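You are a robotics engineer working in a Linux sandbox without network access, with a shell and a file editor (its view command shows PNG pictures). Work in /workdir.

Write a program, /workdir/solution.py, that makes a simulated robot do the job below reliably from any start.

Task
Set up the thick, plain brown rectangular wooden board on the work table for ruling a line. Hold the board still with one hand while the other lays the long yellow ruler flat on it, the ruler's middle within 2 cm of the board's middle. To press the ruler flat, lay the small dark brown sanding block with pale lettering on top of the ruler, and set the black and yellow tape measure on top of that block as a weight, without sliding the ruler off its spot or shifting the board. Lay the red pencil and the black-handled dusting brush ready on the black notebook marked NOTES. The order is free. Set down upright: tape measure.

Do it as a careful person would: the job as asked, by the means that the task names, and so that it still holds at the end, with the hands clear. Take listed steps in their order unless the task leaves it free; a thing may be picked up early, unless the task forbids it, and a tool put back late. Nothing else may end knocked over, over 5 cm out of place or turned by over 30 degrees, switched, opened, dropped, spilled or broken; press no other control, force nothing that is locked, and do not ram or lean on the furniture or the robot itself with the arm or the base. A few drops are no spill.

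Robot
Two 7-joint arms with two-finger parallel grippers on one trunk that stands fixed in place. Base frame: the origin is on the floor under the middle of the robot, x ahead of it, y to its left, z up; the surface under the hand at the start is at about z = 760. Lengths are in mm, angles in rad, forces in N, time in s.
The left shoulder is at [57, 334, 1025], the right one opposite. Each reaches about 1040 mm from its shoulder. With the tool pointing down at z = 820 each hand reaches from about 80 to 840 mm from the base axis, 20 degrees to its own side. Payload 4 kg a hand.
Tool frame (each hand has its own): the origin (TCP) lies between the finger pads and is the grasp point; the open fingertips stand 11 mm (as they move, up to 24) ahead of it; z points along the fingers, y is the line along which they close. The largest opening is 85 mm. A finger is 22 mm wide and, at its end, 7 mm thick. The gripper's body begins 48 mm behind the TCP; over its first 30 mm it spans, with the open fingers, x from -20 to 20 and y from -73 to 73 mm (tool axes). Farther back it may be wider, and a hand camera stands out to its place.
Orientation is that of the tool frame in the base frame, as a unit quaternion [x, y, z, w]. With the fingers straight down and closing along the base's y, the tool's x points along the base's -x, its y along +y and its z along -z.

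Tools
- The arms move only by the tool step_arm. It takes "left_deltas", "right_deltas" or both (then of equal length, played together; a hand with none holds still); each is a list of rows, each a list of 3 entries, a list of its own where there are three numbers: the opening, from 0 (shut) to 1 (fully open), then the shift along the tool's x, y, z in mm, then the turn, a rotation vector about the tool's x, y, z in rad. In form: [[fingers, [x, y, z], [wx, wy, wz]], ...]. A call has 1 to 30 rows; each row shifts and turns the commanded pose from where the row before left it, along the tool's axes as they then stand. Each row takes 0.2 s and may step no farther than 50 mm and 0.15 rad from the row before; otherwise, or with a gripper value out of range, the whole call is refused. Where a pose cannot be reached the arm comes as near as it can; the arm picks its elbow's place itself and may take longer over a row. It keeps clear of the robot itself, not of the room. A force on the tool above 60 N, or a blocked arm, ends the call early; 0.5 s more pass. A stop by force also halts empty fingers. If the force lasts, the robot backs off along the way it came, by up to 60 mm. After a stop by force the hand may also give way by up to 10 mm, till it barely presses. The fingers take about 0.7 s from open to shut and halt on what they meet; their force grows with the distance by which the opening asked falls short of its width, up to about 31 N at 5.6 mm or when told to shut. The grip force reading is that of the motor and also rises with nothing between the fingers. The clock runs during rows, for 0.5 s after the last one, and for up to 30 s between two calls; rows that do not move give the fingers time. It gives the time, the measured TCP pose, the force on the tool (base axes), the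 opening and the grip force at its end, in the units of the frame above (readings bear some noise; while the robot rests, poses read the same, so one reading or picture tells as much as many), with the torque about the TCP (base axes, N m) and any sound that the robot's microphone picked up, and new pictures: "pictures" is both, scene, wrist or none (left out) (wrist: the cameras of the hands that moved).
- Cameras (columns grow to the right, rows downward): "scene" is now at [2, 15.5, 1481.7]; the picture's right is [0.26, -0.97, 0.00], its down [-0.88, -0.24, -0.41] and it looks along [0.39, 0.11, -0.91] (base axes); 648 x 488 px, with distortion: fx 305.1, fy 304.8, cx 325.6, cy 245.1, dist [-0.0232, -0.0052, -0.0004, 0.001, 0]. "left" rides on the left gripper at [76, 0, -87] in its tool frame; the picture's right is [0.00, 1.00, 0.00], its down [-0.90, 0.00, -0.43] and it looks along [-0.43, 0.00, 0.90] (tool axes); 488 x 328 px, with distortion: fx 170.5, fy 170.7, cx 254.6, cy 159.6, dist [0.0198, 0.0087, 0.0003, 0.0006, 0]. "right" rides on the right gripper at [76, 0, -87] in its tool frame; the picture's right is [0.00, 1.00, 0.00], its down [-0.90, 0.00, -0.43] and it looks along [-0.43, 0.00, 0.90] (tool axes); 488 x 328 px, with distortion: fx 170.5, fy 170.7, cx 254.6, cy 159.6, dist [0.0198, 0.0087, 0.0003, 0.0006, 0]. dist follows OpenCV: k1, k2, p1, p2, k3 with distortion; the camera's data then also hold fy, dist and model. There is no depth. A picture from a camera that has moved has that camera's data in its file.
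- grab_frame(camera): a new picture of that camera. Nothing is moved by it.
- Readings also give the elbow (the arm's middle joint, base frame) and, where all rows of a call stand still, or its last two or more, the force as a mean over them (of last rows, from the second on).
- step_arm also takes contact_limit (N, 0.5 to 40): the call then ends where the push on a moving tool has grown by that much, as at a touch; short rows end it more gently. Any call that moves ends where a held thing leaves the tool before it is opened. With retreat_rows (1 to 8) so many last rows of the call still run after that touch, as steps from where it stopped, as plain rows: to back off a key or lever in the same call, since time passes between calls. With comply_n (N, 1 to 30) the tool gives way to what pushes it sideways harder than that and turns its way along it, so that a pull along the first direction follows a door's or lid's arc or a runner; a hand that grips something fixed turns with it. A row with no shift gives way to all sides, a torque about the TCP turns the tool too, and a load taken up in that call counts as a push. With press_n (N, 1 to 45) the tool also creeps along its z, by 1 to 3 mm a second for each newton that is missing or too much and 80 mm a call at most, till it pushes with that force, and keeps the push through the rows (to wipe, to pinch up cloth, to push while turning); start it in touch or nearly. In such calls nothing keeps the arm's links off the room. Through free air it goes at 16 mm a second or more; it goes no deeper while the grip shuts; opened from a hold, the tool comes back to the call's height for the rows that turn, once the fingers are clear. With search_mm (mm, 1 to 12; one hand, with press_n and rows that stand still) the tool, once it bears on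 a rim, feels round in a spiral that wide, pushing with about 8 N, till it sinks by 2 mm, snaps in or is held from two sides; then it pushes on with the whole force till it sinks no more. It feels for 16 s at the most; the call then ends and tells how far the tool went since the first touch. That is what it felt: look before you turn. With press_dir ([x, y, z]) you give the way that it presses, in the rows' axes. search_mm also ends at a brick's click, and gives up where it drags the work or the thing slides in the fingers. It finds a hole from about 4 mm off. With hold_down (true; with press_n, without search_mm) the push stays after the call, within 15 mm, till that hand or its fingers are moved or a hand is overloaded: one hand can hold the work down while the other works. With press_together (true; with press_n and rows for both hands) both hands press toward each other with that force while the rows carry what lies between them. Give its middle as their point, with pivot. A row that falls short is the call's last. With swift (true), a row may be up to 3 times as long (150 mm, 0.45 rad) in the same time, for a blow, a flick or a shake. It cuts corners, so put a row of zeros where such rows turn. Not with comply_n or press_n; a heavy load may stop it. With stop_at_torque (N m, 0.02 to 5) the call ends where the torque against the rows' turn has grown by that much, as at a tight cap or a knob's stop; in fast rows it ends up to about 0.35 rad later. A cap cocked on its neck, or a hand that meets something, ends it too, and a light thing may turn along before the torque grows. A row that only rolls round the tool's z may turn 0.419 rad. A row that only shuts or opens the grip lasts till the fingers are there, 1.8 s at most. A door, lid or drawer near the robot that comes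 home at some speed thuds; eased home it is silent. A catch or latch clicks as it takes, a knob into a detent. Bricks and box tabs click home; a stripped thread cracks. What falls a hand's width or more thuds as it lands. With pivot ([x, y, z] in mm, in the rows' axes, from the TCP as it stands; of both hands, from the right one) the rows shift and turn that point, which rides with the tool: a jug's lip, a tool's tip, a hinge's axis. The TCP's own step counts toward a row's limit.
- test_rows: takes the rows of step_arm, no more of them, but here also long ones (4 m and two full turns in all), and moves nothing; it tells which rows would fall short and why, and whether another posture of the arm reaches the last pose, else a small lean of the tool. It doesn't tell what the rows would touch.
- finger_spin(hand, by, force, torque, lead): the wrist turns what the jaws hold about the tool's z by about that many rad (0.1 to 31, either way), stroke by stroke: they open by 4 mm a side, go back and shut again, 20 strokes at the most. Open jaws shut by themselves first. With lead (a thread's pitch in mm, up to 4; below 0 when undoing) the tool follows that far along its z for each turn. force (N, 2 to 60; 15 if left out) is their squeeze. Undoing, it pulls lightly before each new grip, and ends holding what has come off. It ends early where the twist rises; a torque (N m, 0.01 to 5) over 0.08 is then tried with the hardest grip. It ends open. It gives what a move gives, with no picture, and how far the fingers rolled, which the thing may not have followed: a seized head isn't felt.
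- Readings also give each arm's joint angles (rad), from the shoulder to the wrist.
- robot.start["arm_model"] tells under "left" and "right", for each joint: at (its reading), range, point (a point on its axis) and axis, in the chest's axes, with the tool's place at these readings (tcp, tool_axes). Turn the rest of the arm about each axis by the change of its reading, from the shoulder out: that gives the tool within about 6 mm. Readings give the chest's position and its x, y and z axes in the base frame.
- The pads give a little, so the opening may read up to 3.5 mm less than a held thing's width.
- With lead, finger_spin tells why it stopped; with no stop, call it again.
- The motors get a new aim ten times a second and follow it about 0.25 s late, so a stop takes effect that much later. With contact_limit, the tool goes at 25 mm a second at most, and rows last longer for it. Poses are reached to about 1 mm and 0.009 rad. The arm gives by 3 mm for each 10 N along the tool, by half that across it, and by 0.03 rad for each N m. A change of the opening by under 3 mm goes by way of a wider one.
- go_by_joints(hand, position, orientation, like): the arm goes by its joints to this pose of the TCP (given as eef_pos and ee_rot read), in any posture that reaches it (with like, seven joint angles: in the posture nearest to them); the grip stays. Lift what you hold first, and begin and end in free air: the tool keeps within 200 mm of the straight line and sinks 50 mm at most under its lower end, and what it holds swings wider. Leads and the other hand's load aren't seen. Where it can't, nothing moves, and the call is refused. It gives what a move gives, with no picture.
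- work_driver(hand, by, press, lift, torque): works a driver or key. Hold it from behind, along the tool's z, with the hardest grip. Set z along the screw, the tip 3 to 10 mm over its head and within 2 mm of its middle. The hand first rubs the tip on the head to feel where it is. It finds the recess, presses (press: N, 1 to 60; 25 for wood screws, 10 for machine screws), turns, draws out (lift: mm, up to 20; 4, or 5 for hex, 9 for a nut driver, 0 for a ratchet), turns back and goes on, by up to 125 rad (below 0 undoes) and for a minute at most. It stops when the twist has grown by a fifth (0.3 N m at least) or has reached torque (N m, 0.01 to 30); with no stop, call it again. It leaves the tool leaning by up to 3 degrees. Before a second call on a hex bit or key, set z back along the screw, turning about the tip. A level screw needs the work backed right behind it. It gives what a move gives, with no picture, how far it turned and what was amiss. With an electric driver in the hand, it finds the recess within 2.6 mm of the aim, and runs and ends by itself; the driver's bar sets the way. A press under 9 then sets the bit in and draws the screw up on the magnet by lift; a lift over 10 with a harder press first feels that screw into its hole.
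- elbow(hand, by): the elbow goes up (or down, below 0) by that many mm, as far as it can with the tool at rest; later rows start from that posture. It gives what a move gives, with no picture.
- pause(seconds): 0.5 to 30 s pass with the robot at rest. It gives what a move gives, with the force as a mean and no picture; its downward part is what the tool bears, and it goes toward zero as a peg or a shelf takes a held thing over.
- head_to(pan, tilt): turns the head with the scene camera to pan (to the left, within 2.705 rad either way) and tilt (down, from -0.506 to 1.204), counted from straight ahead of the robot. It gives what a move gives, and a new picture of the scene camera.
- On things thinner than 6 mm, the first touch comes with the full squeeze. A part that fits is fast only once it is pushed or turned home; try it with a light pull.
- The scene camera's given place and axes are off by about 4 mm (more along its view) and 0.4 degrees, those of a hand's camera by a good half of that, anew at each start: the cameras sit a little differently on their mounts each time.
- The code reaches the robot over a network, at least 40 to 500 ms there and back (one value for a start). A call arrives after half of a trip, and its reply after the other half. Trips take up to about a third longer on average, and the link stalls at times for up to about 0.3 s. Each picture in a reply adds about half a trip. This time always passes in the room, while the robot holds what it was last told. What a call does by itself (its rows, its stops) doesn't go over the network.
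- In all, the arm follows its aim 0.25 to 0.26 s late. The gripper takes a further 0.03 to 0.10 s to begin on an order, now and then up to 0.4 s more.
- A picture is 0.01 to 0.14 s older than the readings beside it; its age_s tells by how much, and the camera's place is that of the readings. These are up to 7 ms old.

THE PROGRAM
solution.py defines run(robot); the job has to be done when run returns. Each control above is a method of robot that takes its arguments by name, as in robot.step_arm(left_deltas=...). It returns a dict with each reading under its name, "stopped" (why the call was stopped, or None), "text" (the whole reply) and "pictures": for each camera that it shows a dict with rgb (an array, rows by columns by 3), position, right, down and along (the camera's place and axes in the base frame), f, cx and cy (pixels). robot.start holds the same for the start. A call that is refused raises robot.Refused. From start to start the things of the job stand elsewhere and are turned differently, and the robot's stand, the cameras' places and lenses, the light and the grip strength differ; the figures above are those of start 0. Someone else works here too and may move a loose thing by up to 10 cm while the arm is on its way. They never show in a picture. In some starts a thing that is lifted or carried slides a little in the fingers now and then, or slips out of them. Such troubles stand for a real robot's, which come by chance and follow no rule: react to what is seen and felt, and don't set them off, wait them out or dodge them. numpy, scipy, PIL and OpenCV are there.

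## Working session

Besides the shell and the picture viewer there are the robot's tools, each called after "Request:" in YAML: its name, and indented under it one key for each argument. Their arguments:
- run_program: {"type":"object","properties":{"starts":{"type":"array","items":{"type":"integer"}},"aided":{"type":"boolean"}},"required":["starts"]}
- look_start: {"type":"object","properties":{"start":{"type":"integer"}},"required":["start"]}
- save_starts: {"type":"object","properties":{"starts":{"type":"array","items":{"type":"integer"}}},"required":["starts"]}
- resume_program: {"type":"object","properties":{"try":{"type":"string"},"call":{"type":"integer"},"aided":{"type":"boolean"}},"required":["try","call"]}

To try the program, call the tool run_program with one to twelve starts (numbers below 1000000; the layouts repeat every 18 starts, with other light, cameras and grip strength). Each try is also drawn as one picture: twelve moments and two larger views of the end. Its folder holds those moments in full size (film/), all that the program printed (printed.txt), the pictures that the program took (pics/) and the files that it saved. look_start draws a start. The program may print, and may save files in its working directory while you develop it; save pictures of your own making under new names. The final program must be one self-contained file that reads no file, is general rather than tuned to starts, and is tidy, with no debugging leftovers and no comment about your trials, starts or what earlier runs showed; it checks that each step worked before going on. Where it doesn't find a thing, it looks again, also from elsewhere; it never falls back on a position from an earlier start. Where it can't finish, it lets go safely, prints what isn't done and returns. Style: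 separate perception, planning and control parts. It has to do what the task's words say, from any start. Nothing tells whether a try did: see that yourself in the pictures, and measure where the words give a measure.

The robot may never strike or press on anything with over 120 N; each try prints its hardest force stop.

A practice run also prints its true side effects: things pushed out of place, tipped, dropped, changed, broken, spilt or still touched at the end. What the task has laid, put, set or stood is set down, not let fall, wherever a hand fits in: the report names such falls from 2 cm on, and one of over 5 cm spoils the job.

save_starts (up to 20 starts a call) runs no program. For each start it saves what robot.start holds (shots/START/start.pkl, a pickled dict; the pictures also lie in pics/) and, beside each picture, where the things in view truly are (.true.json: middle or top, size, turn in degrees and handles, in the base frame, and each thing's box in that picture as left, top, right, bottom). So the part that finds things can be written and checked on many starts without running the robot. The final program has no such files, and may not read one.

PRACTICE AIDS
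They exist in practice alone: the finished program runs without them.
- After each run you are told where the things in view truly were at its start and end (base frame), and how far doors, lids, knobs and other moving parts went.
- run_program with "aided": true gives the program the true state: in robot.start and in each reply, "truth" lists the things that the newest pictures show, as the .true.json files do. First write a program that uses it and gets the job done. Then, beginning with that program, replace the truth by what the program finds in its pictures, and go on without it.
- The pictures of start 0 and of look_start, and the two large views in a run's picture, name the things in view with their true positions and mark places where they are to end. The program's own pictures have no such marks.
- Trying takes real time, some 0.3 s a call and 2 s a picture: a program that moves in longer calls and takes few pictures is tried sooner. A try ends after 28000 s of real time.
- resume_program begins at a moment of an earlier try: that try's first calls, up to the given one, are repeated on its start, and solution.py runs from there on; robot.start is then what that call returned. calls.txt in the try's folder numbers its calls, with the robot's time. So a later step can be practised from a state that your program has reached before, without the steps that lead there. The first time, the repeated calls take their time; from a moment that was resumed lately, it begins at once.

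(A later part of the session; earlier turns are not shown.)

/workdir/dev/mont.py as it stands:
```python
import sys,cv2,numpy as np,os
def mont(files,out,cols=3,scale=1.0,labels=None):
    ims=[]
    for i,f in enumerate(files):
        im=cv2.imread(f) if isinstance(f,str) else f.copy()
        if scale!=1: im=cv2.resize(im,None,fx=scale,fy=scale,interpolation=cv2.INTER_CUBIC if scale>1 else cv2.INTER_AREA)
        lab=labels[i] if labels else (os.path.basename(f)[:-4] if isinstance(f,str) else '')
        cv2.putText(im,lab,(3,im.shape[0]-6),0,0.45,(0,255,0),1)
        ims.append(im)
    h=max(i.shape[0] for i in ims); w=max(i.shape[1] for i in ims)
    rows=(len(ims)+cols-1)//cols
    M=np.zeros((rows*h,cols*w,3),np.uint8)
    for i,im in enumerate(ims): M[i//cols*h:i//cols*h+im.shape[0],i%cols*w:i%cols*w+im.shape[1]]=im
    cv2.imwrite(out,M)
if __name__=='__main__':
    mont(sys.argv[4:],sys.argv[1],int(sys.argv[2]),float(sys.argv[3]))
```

Request:
run_program:
  starts: [1039,1040,1041,1042,1043,1044,1045,1046,1047]

```text
start 1039: the program ran to its end; ended at 269 s after 127 calls; force stops 0; side effects: none; picture: runs/053_start1039/film.png
truly, at the start (base frame, mm): ruler middle [438.0, 380.0, 761.0], turned -90.0 degrees; mahogany blank middle [414.0, 67.0, 775.0], turned 153.0 degrees; sanding block middle [885.0, -330.0, 766.0], turned -86.0 degrees; tape measure middle [310.0, 242.0, 793.0], turned -59.0 degrees; pencil middle [350.0, -141.0, 764.0], turned 90.0 degrees; notebook middle [473.0, -196.0, 766.0], turned -180.0 degrees; dusting brush middle [747.0, 107.0, 771.0], turned -15.0 degrees; oil spray button middle [760.0, -200.0, 877.0], slid to -0.0 (shut 0.0, open 5.0); microfibre cloth middle [691.0, -144.0, 778.0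], its own corners [[621.0, -85.0, 793.0], [637.0, -217.0, 763.0], [778.0, -159.0, 777.0], [742.0, -93.0, 786.0]], 43% lying open; fretboard oil bottle middle [760.0, -200.0, 813.0], turned 175.0 degrees; file case lid middle [721.0, -12.0, 763.0], turned to 180.0 degrees (shut 0.0, open 180.0); parts box lid middle [810.0, -188.0, 783.0], turned -84.0 degrees; small parts box middle [810.0, -188.0, 770.0], turned -84.0 degrees; nut file middle [764.0, -17.0, 766.0], turned -89.0 degrees; file case middle [779.0, -12.0, 766.0], turned -90.0 degrees; nut file middle [779.0, -15.0, 766.0], turned -90.0 degrees
truly, at the end (base frame, mm): ruler middle [412.0, 66.0, 791.0], turned -27.0 degrees; mahogany blank middle [414.0, 67.0, 775.0], turned 153.0 degrees; sanding block middle [410.0, 66.0, 799.0], turned -117.0 degrees; tape measure middle [408.0, 69.0, 839.0], turned -26.0 degrees; pencil middle [447.0, -202.0, 777.0], turned 89.0 degrees; notebook middle [473.0, -196.0, 766.0], turned -180.0 degrees; dusting brush middle [499.0, -196.0, 784.0], turned -89.0 degrees
truly, parts that move: oil spray button slides from 0 (shut) to 5 (open) mm: -0 at the start, -0 to -0 on the way, -0 at the end; file case lid turns from 0 (shut) to 180 (open) degrees: 180 at the start, 180 to 180 on the way, 180 at the end; wrench case lid turns from 0 (shut) to 180 (open) degrees: 180 at the start, 180 to 180 on the way, 180 at the end; sanitiser lid turns from 0 (shut) to 100 (open) degrees: -0 at the start, -0 to -0 on the way, -0 at the end; winder chuck turns from 0 (shut) to 360 (open) degrees: -0 at the start, -0 to -0 on the way, -0 at the end; sanitiser start button slides from 0 (shut) to 1 (open) mm: -0 at the start, -0 to -0 on the way, -0 at the end; sixth tuning peg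 turns from 0 (shut) to 360 (open) degrees: 0 at the start, 0 to 0 on the way, 0 at the end; fourth tuning peg turns from 0 (shut) to 360 (open) degrees: 0 at the start, 0 to 0 on the way, 0 at the end
Setback: the fingers did not close on the pencil.
Done.

start 1040: the program ran to its end; ended at 257 s after 125 calls; force stops 0; side effects: none; picture: runs/053_start1040/film.png
truly, at the start (base frame, mm): ruler middle [430.0, 577.0, 761.0], turned -90.0 degrees; mahogany blank middle [380.0, 80.0, 775.0], turned -90.0 degrees; sanding block middle [835.0, -330.0, 766.0], turned -86.0 degrees; tape measure middle [416.0, 261.0, 793.0], turned -180.0 degrees; pencil middle [267.0, 153.0, 764.0], turned -99.0 degrees; notebook middle [365.0, -170.0, 766.0], turned 39.0 degrees; dusting brush middle [697.0, 107.0, 771.0], turned -15.0 degrees; sanitiser lid middle [653.0, 424.0, 781.0], turned to -0.0 degrees (shut 0.0, open 100.0); wrench case lid middle [670.0, 307.0, 765.0], turned to 180.0 degrees (shut 0.0, open 180.0); guitar pick middle [669.0, 314.0, 764.0], turned -85.0 degrees; long hex key middle [685.0, 283.0, 766.0], turned -67.0 degrees; sanitiser start button middle [682.0, 426.0, 787.0], slid to -0.0 (shut 0.0, open 1.0); oil spray button middle [711.0, -200.0, 877.0], slid to -0.0 (shut 0.0, open 5.0); sanitiser box middle [657.0, 424.0, 765.0], turned -90.0 degrees; microfibre cloth middle [641.0, -144.0, 778.0], its own corners [[571.0, -85.0, 793.0], [587.0, -217.0, 763.0], [729.0, -158.0, 777.0], [692.0, -93.0, 786.0]], 43% lying open; grey table runner middle [637.0, 470.0, 761.0], turned -93.0 degrees
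truly, at the end (base frame, mm): ruler middle [378.0, 83.0, 791.0], turned -89.0 degrees; mahogany blank middle [380.0, 80.0, 775.0], turned -90.0 degrees; sanding block middle [378.0, 83.0, 799.0], turned 0.0 degrees; tape measure middle [377.0, 82.0, 839.0], turned 91.0 degrees; pencil middle [385.0, -148.0, 777.0], turned -51.0 degrees; notebook middle [365.0, -170.0, 766.0], turned 39.0 degrees; dusting brush middle [351.0, -188.0, 784.0], turned -51.0 degrees
truly, parts that move: sanitiser lid turns from 0 (shut) to 100 (open) degrees: -0 at the start, -0 to -0 on the way, -0 at the end; wrench case lid turns from 0 (shut) to 180 (open) degrees: 180 at the start, 180 to 180 on the way, 180 at the end; sanitiser start button slides from 0 (shut) to 1 (open) mm: -0 at the start, -0 to -0 on the way, -0 at the end; oil spray button slides from 0 (shut) to 5 (open) mm: -0 at the start, -0 to -0 on the way, -0 at the end; winder chuck turns from 0 (shut) to 360 (open) degrees: -0 at the start, -0 to -0 on the way, -0 at the end; file case lid turns from 0 (shut) to 180 (open) degrees: 180 at the start, 180 to 180 on the way, 180 at the end; sixth tuning peg turns from 0 (shut) to 360 (open) degrees: 0 at the start, 0 to 0 on the way, 0 at the end; fifth tuning peg turns from 0 (shut) to 360 (open) degrees: 0 at the start, 0 to 0 on the way, 0 at the end
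Done.

start 1041: the program ran to its end; ended at 324 s after 147 calls; force stops 0; side effects: none; picture: runs/053_start1041/film.png
truly, at the start (base frame, mm): ruler middle [316.0, 375.0, 761.0], turned -90.0 degrees; mahogany blank middle [377.0, 90.0, 775.0], turned 149.0 degrees; sanding block middle [885.0, -330.0, 766.0], turned -86.0 degrees; tape measure middle [428.0, 314.0, 793.0], turned -171.0 degrees; pencil middle [420.0, -60.0, 764.0], turned 0.0 degrees; notebook middle [451.0, -203.0, 766.0], turned -105.0 degrees; dusting brush middle [747.0, 107.0, 771.0], turned -15.0 degrees; oil spray button middle [760.0, -200.0, 877.0], slid to -0.0 (shut 0.0, open 5.0); microfibre cloth middle [691.0, -144.0, 778.0], its own corners [[621.0, -85.0, 793.0], [637.0, -217.0, 763.0], [778.0, -159.0, 777.0], [742.0, -93.0, 786.0]], 43% lying open; fretboard oil bottle middle [760.0, -200.0, 813.0], turned 175.0 degrees; long hex key middle [735.0, 283.0, 766.0], turned -67.0 degrees; wrench case lid middle [720.0, 307.0, 765.0], turned to 180.0 degrees (shut 0.0, open 180.0); guitar pick middle [719.0, 313.0, 764.0], turned -85.0 degrees; long hex bit middle [775.0, 280.0, 783.0], turned -90.0 degrees; file case lid middle [721.0, -12.0, 763.0], turned to 180.0 degrees (shut 0.0, open 180.0); long hex bit middle [783.0, 280.0, 783.0], turned -90.0 degrees
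truly, at the end (base frame, mm): ruler middle [377.0, 91.0, 791.0], turned 163.0 degrees; mahogany blank middle [377.0, 90.0, 775.0], turned 149.0 degrees; sanding block middle [376.0, 93.0, 799.0], turned -106.0 degrees; tape measure middle [379.0, 95.0, 839.0], turned 163.0 degrees; pencil middle [438.0, -227.0, 777.0], turned -15.0 degrees; notebook middle [451.0, -203.0, 766.0], turned -105.0 degrees; dusting brush middle [465.0, -182.0, 784.0], turned -15.0 degrees
truly, parts that move: oil spray button slides from 0 (shut) to 5 (open) mm: -0 at the start, -0 to -0 on the way, -0 at the end; wrench case lid turns from 0 (shut) to 180 (open) degrees: 180 at the start, 180 to 180 on the way, 180 at the end; file case lid turns from 0 (shut) to 180 (open) degrees: 180 at the start, 180 to 180 on the way, 180 at the end; sanitiser lid turns from 0 (shut) to 100 (open) degrees: -0 at the start, -0 to -0 on the way, -0 at the end; winder chuck turns from 0 (shut) to 360 (open) degrees: -0 at the start, -0 to -0 on the way, -0 at the end; sanitiser start button slides from 0 (shut) to 1 (open) mm: -0 at the start, -0 to -0 on the way, -0 at the end; winder trigger slides from 0 (shut) to 4 (open) mm: -0 at the start, -0 to -0 on the way, -0 at the end; winder direction switch slides from -2 (shut) to 2 (open) mm: -2 at the start, -2 to -2 on the way, -2 at the end
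Setback: the ruler has moved.
Done.

start 1042: the program ran to its end; ended at 264 s after 124 calls; force stops 0; side effects: none; picture: runs/053_start1042/film.png
truly, at the start (base frame, mm): ruler middle [278.0, 337.0, 761.0], turned -90.0 degrees; mahogany blank middle [380.0, 130.0, 775.0], turned -90.0 degrees; sanding block middle [835.0, -280.0, 766.0], turned -86.0 degrees; tape measure middle [373.0, 286.0, 793.0], turned -83.0 degrees; pencil middle [360.0, -3.0, 764.0], turned -177.0 degrees; notebook middle [442.0, -152.0, 766.0], turned 82.0 degrees; dusting brush middle [697.0, 157.0, 771.0], turned -15.0 degrees; oil spray button middle [710.0, -150.0, 877.0], slid to -0.0 (shut 0.0, open 5.0); microfibre cloth middle [641.0, -94.0, 778.0], its own corners [[571.0, -35.0, 793.0], [587.0, -167.0, 763.0], [728.0, -109.0, 777.0], [692.0, -43.0, 786.0]], 43% lying open; fretboard oil bottle middle [710.0, -150.0, 813.0], turned 175.0 degrees; parts box lid middle [760.0, -138.0, 783.0], turned -84.0 degrees; small parts box middle [760.0, -138.0, 770.0], turned -84.0 degrees; wrench case lid middle [670.0, 357.0, 765.0], turned to 180.0 degrees (shut 0.0, open 180.0); long hex key middle [685.0, 333.0, 766.0], turned -67.0 degrees; file case lid middle [671.0, 38.0, 763.0], turned to 180.0 degrees (shut 0.0, open 180.0); guitar pick middle [669.0, 363.0, 764.0], turned -85.0 degrees
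truly, at the end (base frame, mm): ruler middle [379.0, 133.0, 791.0], turned -90.0 degrees; mahogany blank middle [380.0, 130.0, 775.0], turned -90.0 degrees; sanding block middle [378.0, 132.0, 799.0], turned 0.0 degrees; tape measure middle [379.0, 136.0, 839.0], turned -90.0 degrees; pencil middle [441.0, -177.0, 777.0], turned 172.0 degrees; notebook middle [442.0, -152.0, 766.0], turned 82.0 degrees; dusting brush middle [451.0, -123.0, 784.0], turned -8.0 degrees
truly, parts that move: oil spray button slides from 0 (shut) to 5 (open) mm: -0 at the start, -0 to -0 on the way, -0 at the end; wrench case lid turns from 0 (shut) to 180 (open) degrees: 180 at the start, 180 to 180 on the way, 180 at the end; file case lid turns from 0 (shut) to 180 (open) degrees: 180 at the start, 180 to 180 on the way, 180 at the end; sanitiser lid turns from 0 (shut) to 100 (open) degrees: -0 at the start, -0 to -0 on the way, -0 at the end; winder chuck turns from 0 (shut) to 360 (open) degrees: -0 at the start, -0 to -0 on the way, -0 at the end; sanitiser start button slides from 0 (shut) to 1 (open) mm: -0 at the start, -0 to -0 on the way, -0 at the end; winder trigger slides from 0 (shut) to 4 (open) mm: -0 at the start, -0 to -0 on the way, -0 at the end; sixth tuning peg turns from 0 (shut) to 360 (open) degrees: 0 at the start, 0 to 0 on the way, 0 at the end
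Done.

start 1043: the program ran to its end; ended at 426 s after 200 calls; force stops 0; side effects: ruler was let fall 3 cm into its place; picture: runs/053_start1043/film.png
truly, at the start (base frame, mm): ruler middle [259.0, 567.0, 761.0], turned -90.0 degrees; mahogany blank middle [258.0, 194.0, 775.0], turned 77.0 degrees; sanding block middle [785.0, -330.0, 766.0], turned -86.0 degrees; tape measure middle [347.0, 408.0, 793.0], turned -54.0 degrees; pencil middle [245.0, 39.0, 764.0], turned -170.0 degrees; notebook middle [274.0, -187.0, 766.0], turned -79.0 degrees; dusting brush middle [647.0, 107.0, 771.0], turned -15.0 degrees; oil spray button middle [661.0, -200.0, 877.0], slid to -0.0 (shut 0.0, open 5.0); long hex key middle [635.0, 283.0, 766.0], turned -67.0 degrees; wrench case lid middle [620.0, 307.0, 765.0], turned to 180.0 degrees (shut 0.0, open 180.0); guitar pick middle [619.0, 314.0, 764.0], turned -85.0 degrees; long hex bit middle [675.0, 280.0, 783.0], turned -90.0 degrees; long hex bit middle [683.0, 280.0, 783.0], turned -90.0 degrees; long hex bit middle [691.0, 280.0, 783.0], turned -90.0 degrees; microfibre cloth middle [591.0, -144.0, 778.0], its own corners [[521.0, -85.0, 793.0], [537.0, -217.0, 763.0], [679.0, -158.0, 777.0], [642.0, -93.0, 786.0]], 43% lying open; short hex bit middle [694.0, 336.0, 784.0], turned -90.0 degrees
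truly, at the end (base frame, mm): ruler middle [258.0, 197.0, 791.0], turned -118.0 degrees; mahogany blank middle [258.0, 194.0, 775.0], turned 77.0 degrees; sanding block middle [260.0, 200.0, 799.0], turned -28.0 degrees; tape measure middle [258.0, 199.0, 839.0], turned -117.0 degrees; pencil middle [274.0, -159.0, 777.0], turned -169.0 degrees; notebook middle [274.0, -187.0, 766.0], turned -80.0 degrees; dusting brush middle [282.0, -212.0, 784.0], turned 11.0 degrees; bench tuner middle [510.0, 925.0, 777.0], turned -82.0 degrees
truly, parts that move: oil spray button slides from 0 (shut) to 5 (open) mm: -0 at the start, -0 to -0 on the way, -0 at the end; wrench case lid turns from 0 (shut) to 180 (open) degrees: 180 at the start, 180 to 180 on the way, 180 at the end; winder chuck turns from 0 (shut) to 360 (open) degrees: -0 at the start, -0 to -0 on the way, -0 at the end; sanitiser lid turns from 0 (shut) to 100 (open) degrees: -0 at the start, -0 to -0 on the way, -0 at the end; sanitiser start button slides from 0 (shut) to 1 (open) mm: -0 at the start, -0 to -0 on the way, -0 at the end; file case lid turns from 0 (shut) to 180 (open) degrees: 180 at the start, 180 to 180 on the way, 180 at the end; winder trigger slides from 0 (shut) to 4 (open) mm: -0 at the start, -0 to -0 on the way, -0 at the end; capo lever turns from 0 (shut) to 30 (open) degrees: -0 at the start, -0 to -0 on the way, -0 at the end
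Setback: the ruler slipped out of the fingers.
Setback: the ruler is not where it was.
Setback: the fingers did not close on the ruler.
Done.

start 1044: the program ran to its end; ended at 244 s after 123 calls; force stops 0; side effects: none; picture: runs/053_start1044/film.png
truly, at the start (base frame, mm): ruler middle [226.0, 494.0, 761.0], turned -90.0 degrees; mahogany blank middle [309.0, 138.0, 775.0], turned -85.0 degrees; sanding block middle [785.0, -280.0, 766.0], turned -86.0 degrees; tape measure middle [368.0, 338.0, 793.0], turned -111.0 degrees; pencil middle [403.0, -4.0, 764.0], turned -169.0 degrees; notebook middle [362.0, -157.0, 766.0], turned 61.0 degrees; dusting brush middle [647.0, 157.0, 771.0], turned -15.0 degrees; oil spray button middle [661.0, -150.0, 877.0], slid to -0.0 (shut 0.0, open 5.0); microfibre cloth middle [591.0, -94.0, 778.0], its own corners [[521.0, -35.0, 793.0], [537.0, -167.0, 763.0], [679.0, -108.0, 777.0], [642.0, -43.0, 786.0]], 43% lying open; fretboard oil bottle middle [661.0, -150.0, 813.0], turned 175.0 degrees; parts box lid middle [710.0, -138.0, 783.0], turned -84.0 degrees; long hex key middle [635.0, 333.0, 766.0], turned -67.0 degrees; small parts box middle [710.0, -138.0, 770.0], turned -84.0 degrees; file case lid middle [621.0, 38.0, 763.0], turned to 180.0 degrees (shut 0.0, open 180.0); wrench case lid middle [620.0, 357.0, 765.0], turned to 180.0 degrees (shut 0.0, open 180.0); long hex bit middle [675.0, 330.0, 783.0], turned -90.0 degrees
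truly, at the end (base frame, mm): ruler middle [308.0, 140.0, 791.0], turned -85.0 degrees; mahogany blank middle [309.0, 138.0, 775.0], turned -85.0 degrees; sanding block middle [308.0, 136.0, 799.0], turned 5.0 degrees; tape measure middle [308.0, 139.0, 839.0], turned -85.0 degrees; pencil middle [376.0, -134.0, 777.0], turned 152.0 degrees; notebook middle [362.0, -157.0, 766.0], turned 61.0 degrees; dusting brush middle [357.0, -180.0, 784.0], turned -29.0 degrees; winder chuck middle [604.0, 546.0, 785.0], turned to -0.0 degrees (shut 0.0, open 360.0); grey table runner middle [587.0, 520.0, 761.0], turned -93.0 degrees
truly, parts that move: oil spray button slides from 0 (shut) to 5 (open) mm: -0 at the start, -0 to -0 on the way, -0 at the end; file case lid turns from 0 (shut) to 180 (open) degrees: 180 at the start, 180 to 180 on the way, 180 at the end; wrench case lid turns from 0 (shut) to 180 (open) degrees: 180 at the start, 180 to 180 on the way, 180 at the end; winder chuck turns from 0 (shut) to 360 (open) degrees: -0 at the start, -0 to -0 on the way, -0 at the end; sanitiser lid turns from 0 (shut) to 100 (open) degrees: -0 at the start, -0 to -0 on the way, -0 at the end; sanitiser start button slides from 0 (shut) to 1 (open) mm: -0 at the start, -0 to -0 on the way, -0 at the end; sixth tuning peg turns from 0 (shut) to 360 (open) degrees: 0 at the start, 0 to 0 on the way, 0 at the end; fifth tuning peg turns from 0 (shut) to 360 (open) degrees: 0 at the start, 0 to 0 on the way, 0 at the end
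Done.

start 1045: the program ran to its end; ended at 362 s after 150 calls; force stops 0; side effects: none; picture: runs/053_start1045/film.png
truly, at the start (base frame, mm): ruler middle [418.0, 381.0, 761.0], turned -90.0 degrees; mahogany blank middle [469.0, 110.0, 775.0], turned 96.0 degrees; sanding block middle [885.0, -430.0, 766.0], turned -86.0 degrees; tape measure middle [338.0, 209.0, 793.0], turned -166.0 degrees; pencil middle [384.0, -145.0, 764.0], turned 2.0 degrees; notebook middle [434.0, -281.0, 766.0], turned -107.0 degrees; dusting brush middle [747.0, 7.0, 771.0], turned -15.0 degrees; oil spray button middle [761.0, -300.0, 877.0], slid to -0.0 (shut 0.0, open 5.0); microfibre cloth middle [691.0, -244.0, 778.0], its own corners [[621.0, -185.0, 793.0], [637.0, -317.0, 763.0], [779.0, -258.0, 777.0], [742.0, -193.0, 786.0]], 43% lying open; fretboard oil bottle middle [761.0, -300.0, 813.0], turned 175.0 degrees; parts box lid middle [810.0, -288.0, 783.0], turned -84.0 degrees; file case lid middle [721.0, -112.0, 763.0], turned to 180.0 degrees (shut 0.0, open 180.0); small parts box middle [810.0, -288.0, 770.0], turned -84.0 degrees; wrench case lid middle [720.0, 207.0, 765.0], turned to 180.0 degrees (shut 0.0, open 180.0); long hex key middle [735.0, 183.0, 766.0], turned -67.0 degrees; guitar pick middle [719.0, 214.0, 764.0], turned -85.0 degrees
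truly, at the end (base frame, mm): ruler middle [402.0, 65.0, 791.0], turned -100.0 degrees; mahogany blank middle [402.0, 64.0, 775.0], turned 96.0 degrees; sanding block middle [402.0, 67.0, 799.0], turned -9.0 degrees; tape measure middle [401.0, 68.0, 839.0], turned -100.0 degrees; pencil middle [418.0, -304.0, 777.0], turned -17.0 degrees; notebook middle [434.0, -281.0, 766.0], turned -107.0 degrees; dusting brush middle [442.0, -256.0, 784.0], turned -17.0 degrees
truly, parts that move: oil spray button slides from 0 (shut) to 5 (open) mm: -0 at the start, -0 to -0 on the way, -0 at the end; file case lid turns from 0 (shut) to 180 (open) degrees: 180 at the start, 180 to 180 on the way, 180 at the end; wrench case lid turns from 0 (shut) to 180 (open) degrees: 180 at the start, 180 to 180 on the way, 180 at the end; winder chuck turns from 0 (shut) to 360 (open) degrees: -0 at the start, -0 to -0 on the way, -0 at the end; sanitiser lid turns from 0 (shut) to 100 (open) degrees: -0 at the start, -0 to -0 on the way, -0 at the end; sanitiser start button slides from 0 (shut) to 1 (open) mm: -0 at the start, -0 to -0 on the way, -0 at the end; sixth tuning peg turns from 0 (shut) to 360 (open) degrees: 0 at the start, 0 to 0 on the way, 0 at the end; fifth tuning peg turns from 0 (shut) to 360 (open) degrees: 0 at the start, 0 to 0 on the way, 0 at the end
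Setback: the fingers did not meet the board.
Setback: the ruler slipped out of the fingers.
Done.

start 1046: the program ran to its end; ended at 313 s after 127 calls; force stops 0; side effects: none; picture: runs/053_start1046/film.png
truly, at the start (base frame, mm): ruler middle [306.0, 521.0, 761.0], turned -90.0 degrees; mahogany blank middle [330.0, 80.0, 775.0], turned -90.0 degrees; sanding block middle [785.0, -330.0, 766.0], turned -86.0 degrees; tape measure middle [340.0, 241.0, 793.0], turned -81.0 degrees; pencil middle [201.0, 149.0, 764.0], turned 92.0 degrees; notebook middle [344.0, -209.0, 766.0], turned -55.0 degrees; dusting brush middle [647.0, 107.0, 771.0], turned -15.0 degrees; oil spray button middle [660.0, -200.0, 877.0], slid to -0.0 (shut 0.0, open 5.0); microfibre cloth middle [591.0, -144.0, 778.0], its own corners [[521.0, -85.0, 793.0], [537.0, -217.0, 763.0], [678.0, -159.0, 777.0], [642.0, -93.0, 786.0]], 43% lying open; fretboard oil bottle middle [660.0, -200.0, 813.0], turned 175.0 degrees; parts box lid middle [710.0, -188.0, 783.0], turned -84.0 degrees; wrench case lid middle [620.0, 307.0, 765.0], turned to 180.0 degrees (shut 0.0, open 180.0); file case lid middle [621.0, -12.0, 763.0], turned to 180.0 degrees (shut 0.0, open 180.0); long hex key middle [635.0, 283.0, 766.0], turned -67.0 degrees; guitar pick middle [619.0, 313.0, 764.0], turned -85.0 degrees; small parts box middle [710.0, -188.0, 770.0], turned -84.0 degrees
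truly, at the end (base frame, mm): ruler middle [326.0, 85.0, 791.0], turned -89.0 degrees; mahogany blank middle [330.0, 80.0, 775.0], turned -90.0 degrees; sanding block middle [326.0, 84.0, 799.0], turned 0.0 degrees; tape measure middle [324.0, 86.0, 839.0], turned -89.0 degrees; pencil middle [333.0, -191.0, 777.0], turned 36.0 degrees; notebook middle [344.0, -209.0, 766.0], turned -55.0 degrees; dusting brush middle [363.0, -232.0, 784.0], turned 35.0 degrees; bench tuner middle [510.0, 925.0, 777.0], turned -82.0 degrees
truly, parts that move: oil spray button slides from 0 (shut) to 5 (open) mm: -0 at the start, -0 to -0 on the way, -0 at the end; wrench case lid turns from 0 (shut) to 180 (open) degrees: 180 at the start, 180 to 180 on the way, 180 at the end; file case lid turns from 0 (shut) to 180 (open) degrees: 180 at the start, 180 to 180 on the way, 180 at the end; sanitiser lid turns from 0 (shut) to 100 (open) degrees: -0 at the start, -0 to -0 on the way, -0 at the end; sanitiser start button slides from 0 (shut) to 1 (open) mm: -0 at the start, -0 to -0 on the way, -0 at the end; winder chuck turns from 0 (shut) to 360 (open) degrees: -0 at the start, -0 to -0 on the way, -0 at the end; winder trigger slides from 0 (shut) to 4 (open) mm: -0 at the start, -0 to -0 on the way, -0 at the end; capo lever turns from 0 (shut) to 30 (open) degrees: -0 at the start, -0 to -0 on the way, -0 at the end
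Done.

start 1047: the program ran to its end; ended at 345 s after 154 calls; force stops 0; side effects: none; picture: runs/053_start1047/film.png
truly, at the start (base frame, mm): ruler middle [276.0, 382.0, 761.0], turned -90.0 degrees; mahogany blank middle [283.0, 84.0, 775.0], turned 1.0 degrees; sanding block middle [785.0, -330.0, 766.0], turned -86.0 degrees; tape measure middle [212.0, 235.0, 793.0], turned 170.0 degrees; pencil middle [275.0, -40.0, 764.0], turned 174.0 degrees; notebook middle [330.0, -205.0, 766.0], turned -77.0 degrees; dusting brush middle [647.0, 107.0, 771.0], turned -15.0 degrees; oil spray button middle [660.0, -200.0, 877.0], slid to -0.0 (shut 0.0, open 5.0); microfibre cloth middle [591.0, -144.0, 778.0], its own corners [[521.0, -85.0, 793.0], [537.0, -217.0, 763.0], [678.0, -159.0, 777.0], [642.0, -93.0, 786.0]], 43% lying open; fretboard oil bottle middle [660.0, -200.0, 813.0], turned 175.0 degrees; long hex key middle [635.0, 283.0, 766.0], turned -67.0 degrees; wrench case lid middle [620.0, 307.0, 765.0], turned to 180.0 degrees (shut 0.0, open 180.0); long hex bit middle [675.0, 280.0, 783.0], turned -90.0 degrees; guitar pick middle [619.0, 313.0, 764.0], turned -85.0 degrees; long hex bit middle [683.0, 280.0, 783.0], turned -90.0 degrees; long hex bit middle [691.0, 280.0, 783.0], turned -90.0 degrees
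truly, at the end (base frame, mm): ruler middle [283.0, 81.0, 791.0], turned -177.0 degrees; mahogany blank middle [283.0, 84.0, 775.0], turned 1.0 degrees; sanding block middle [281.0, 81.0, 799.0], turned -87.0 degrees; tape measure middle [280.0, 82.0, 839.0], turned -178.0 degrees; pencil middle [344.0, -228.0, 777.0], turned -166.0 degrees; notebook middle [330.0, -205.0, 766.0], turned -77.0 degrees; dusting brush middle [329.0, -181.0, 784.0], turned 14.0 degrees; bench tuner middle [510.0, 925.0, 777.0], turned -82.0 degrees
truly, parts that move: oil spray button slides from 0 (shut) to 5 (open) mm: -0 at the start, -0 to -0 on the way, -0 at the end; wrench case lid turns from 0 (shut) to 180 (open) degrees: 180 at the start, 180 to 180 on the way, 180 at the end; sanitiser lid turns from 0 (shut) to 100 (open) degrees: -0 at the start, -0 to -0 on the way, -0 at the end; winder chuck turns from 0 (shut) to 360 (open) degrees: -0 at the start, -0 to -0 on the way, -0 at the end; file case lid turns from 0 (shut) to 180 (open) degrees: 180 at the start, 180 to 180 on the way, 180 at the end; sanitiser start button slides from 0 (shut) to 1 (open) mm: -0 at the start, -0 to -0 on the way, -0 at the end; sixth tuning peg turns from 0 (shut) to 360 (open) degrees: 0 at the start, 0 to 0 on the way, 0 at the end; fifth tuning peg turns from 0 (shut) to 360 (open) degrees: 0 at the start, 0 to 0 on the way, 0 at the end
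Setback: the ruler slipped out of the fingers.
Done.
```

```bash
cd /workdir; ls runs/053_start1043/pics | grep png | sed 's/.png//' | tr '\n' ' '; echo; ls runs/053_start1039/pics | grep png | sed 's/.png//' | tr '\n' ' '; echo; sed -n '7,24p' runs/053_start1039/calls.txt | awk '{printf "%s:%s:%s ", $1,$2,substr($4,1,5)}'; P=runs/053_start1043/pics; python3 dev/mont.py /tmp/m1.png 5 0.7 $(ls $P/*.png | awk -F/ '{n=substr($NF,1,3)+0; if (n>=85 && n<=185) print}' | head -21) $(ls runs/053_start1039/pics/*.png | sed -n '6,9p')
```

```text
000_left 000_right 000_scene 007_scene 008_scene 013_right 015_right 024_right 031_right 036_left 039_left 048_left 055_left 059_left 062_left 074_left 080_right 088_left 090_left 092_left 109_right 115_right 122_left 124_left 130_right 136_left 143_right 145_right 147_right 164_right 169_right 176_left 178_left 180_left 194_left 199_right 201_right 210_right 217_right 221_left 223_left 228_left 234_left 237_scene 238_scene 
000_left 000_right 000_scene 007_scene 008_scene 012_left 015_left 027_left 033_right 035_right 044_right 051_right 056_left 059_left 068_left 075_left 081_right 089_left 091_left 094_left 110_left 116_right 118_right 127_right 134_right 139_left 141_left 146_left 152_left 155_scene 156_scene 
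7:28.2:test_ 8:33.0:step_ 9:33.2:grab_ 10:35.4:step_ 11:35.6:grab_ 12:38.3:step_ 13:39.6:step_ 14:41.4:step_ 15:42.2:step_ 16:43.5:step_ 17:44.8:step_ 18:46.3:step_ 19:46.5:test_ 20:47.8:step_ 21:48.0:grab_ 22:53.9:step_ 23:54.1:test_ 24:58.9:step_ 
```

View /tmp/m1.png

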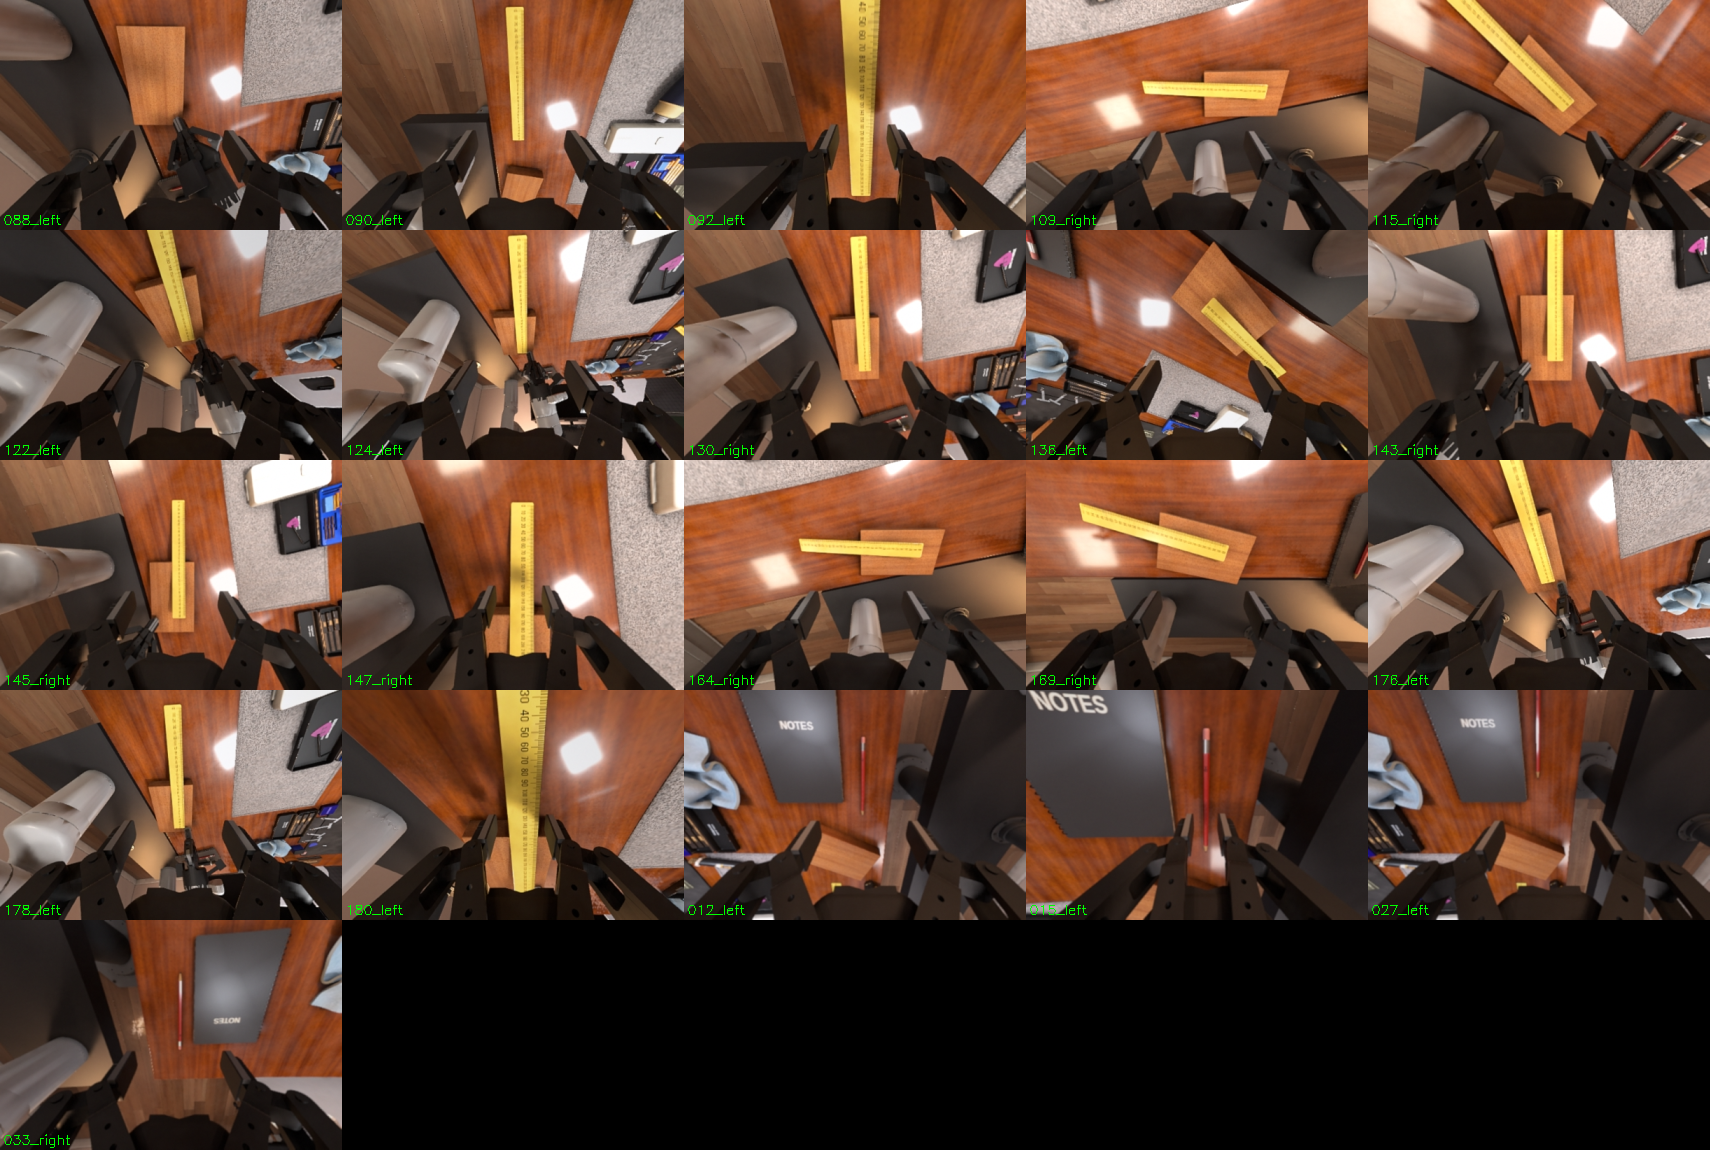

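```bash
cd /workdir && md5sum solution.py final_v28.py && wc -l solution.py && ls && ls runs 2>/dev/null | tail -5
```

```text
70087b8520ba3c726714b74b11249547  solution.py
70087b8520ba3c726714b74b11249547  final_v28.py
1927 solution.py
dev
dev_v28.py
final_v24.py
final_v25.py
final_v26.py
final_v27.py
final_v28.py
pics
probe1.py
runs
shots
solution.py
src
src_v17
src_v21
src_v22
src_v23
src_v24
src_v25
src_v26
src_v27
src_v28
start0
test_slip.py
view
053_start1043
053_start1044
053_start1045
053_start1046
053_start1047
```

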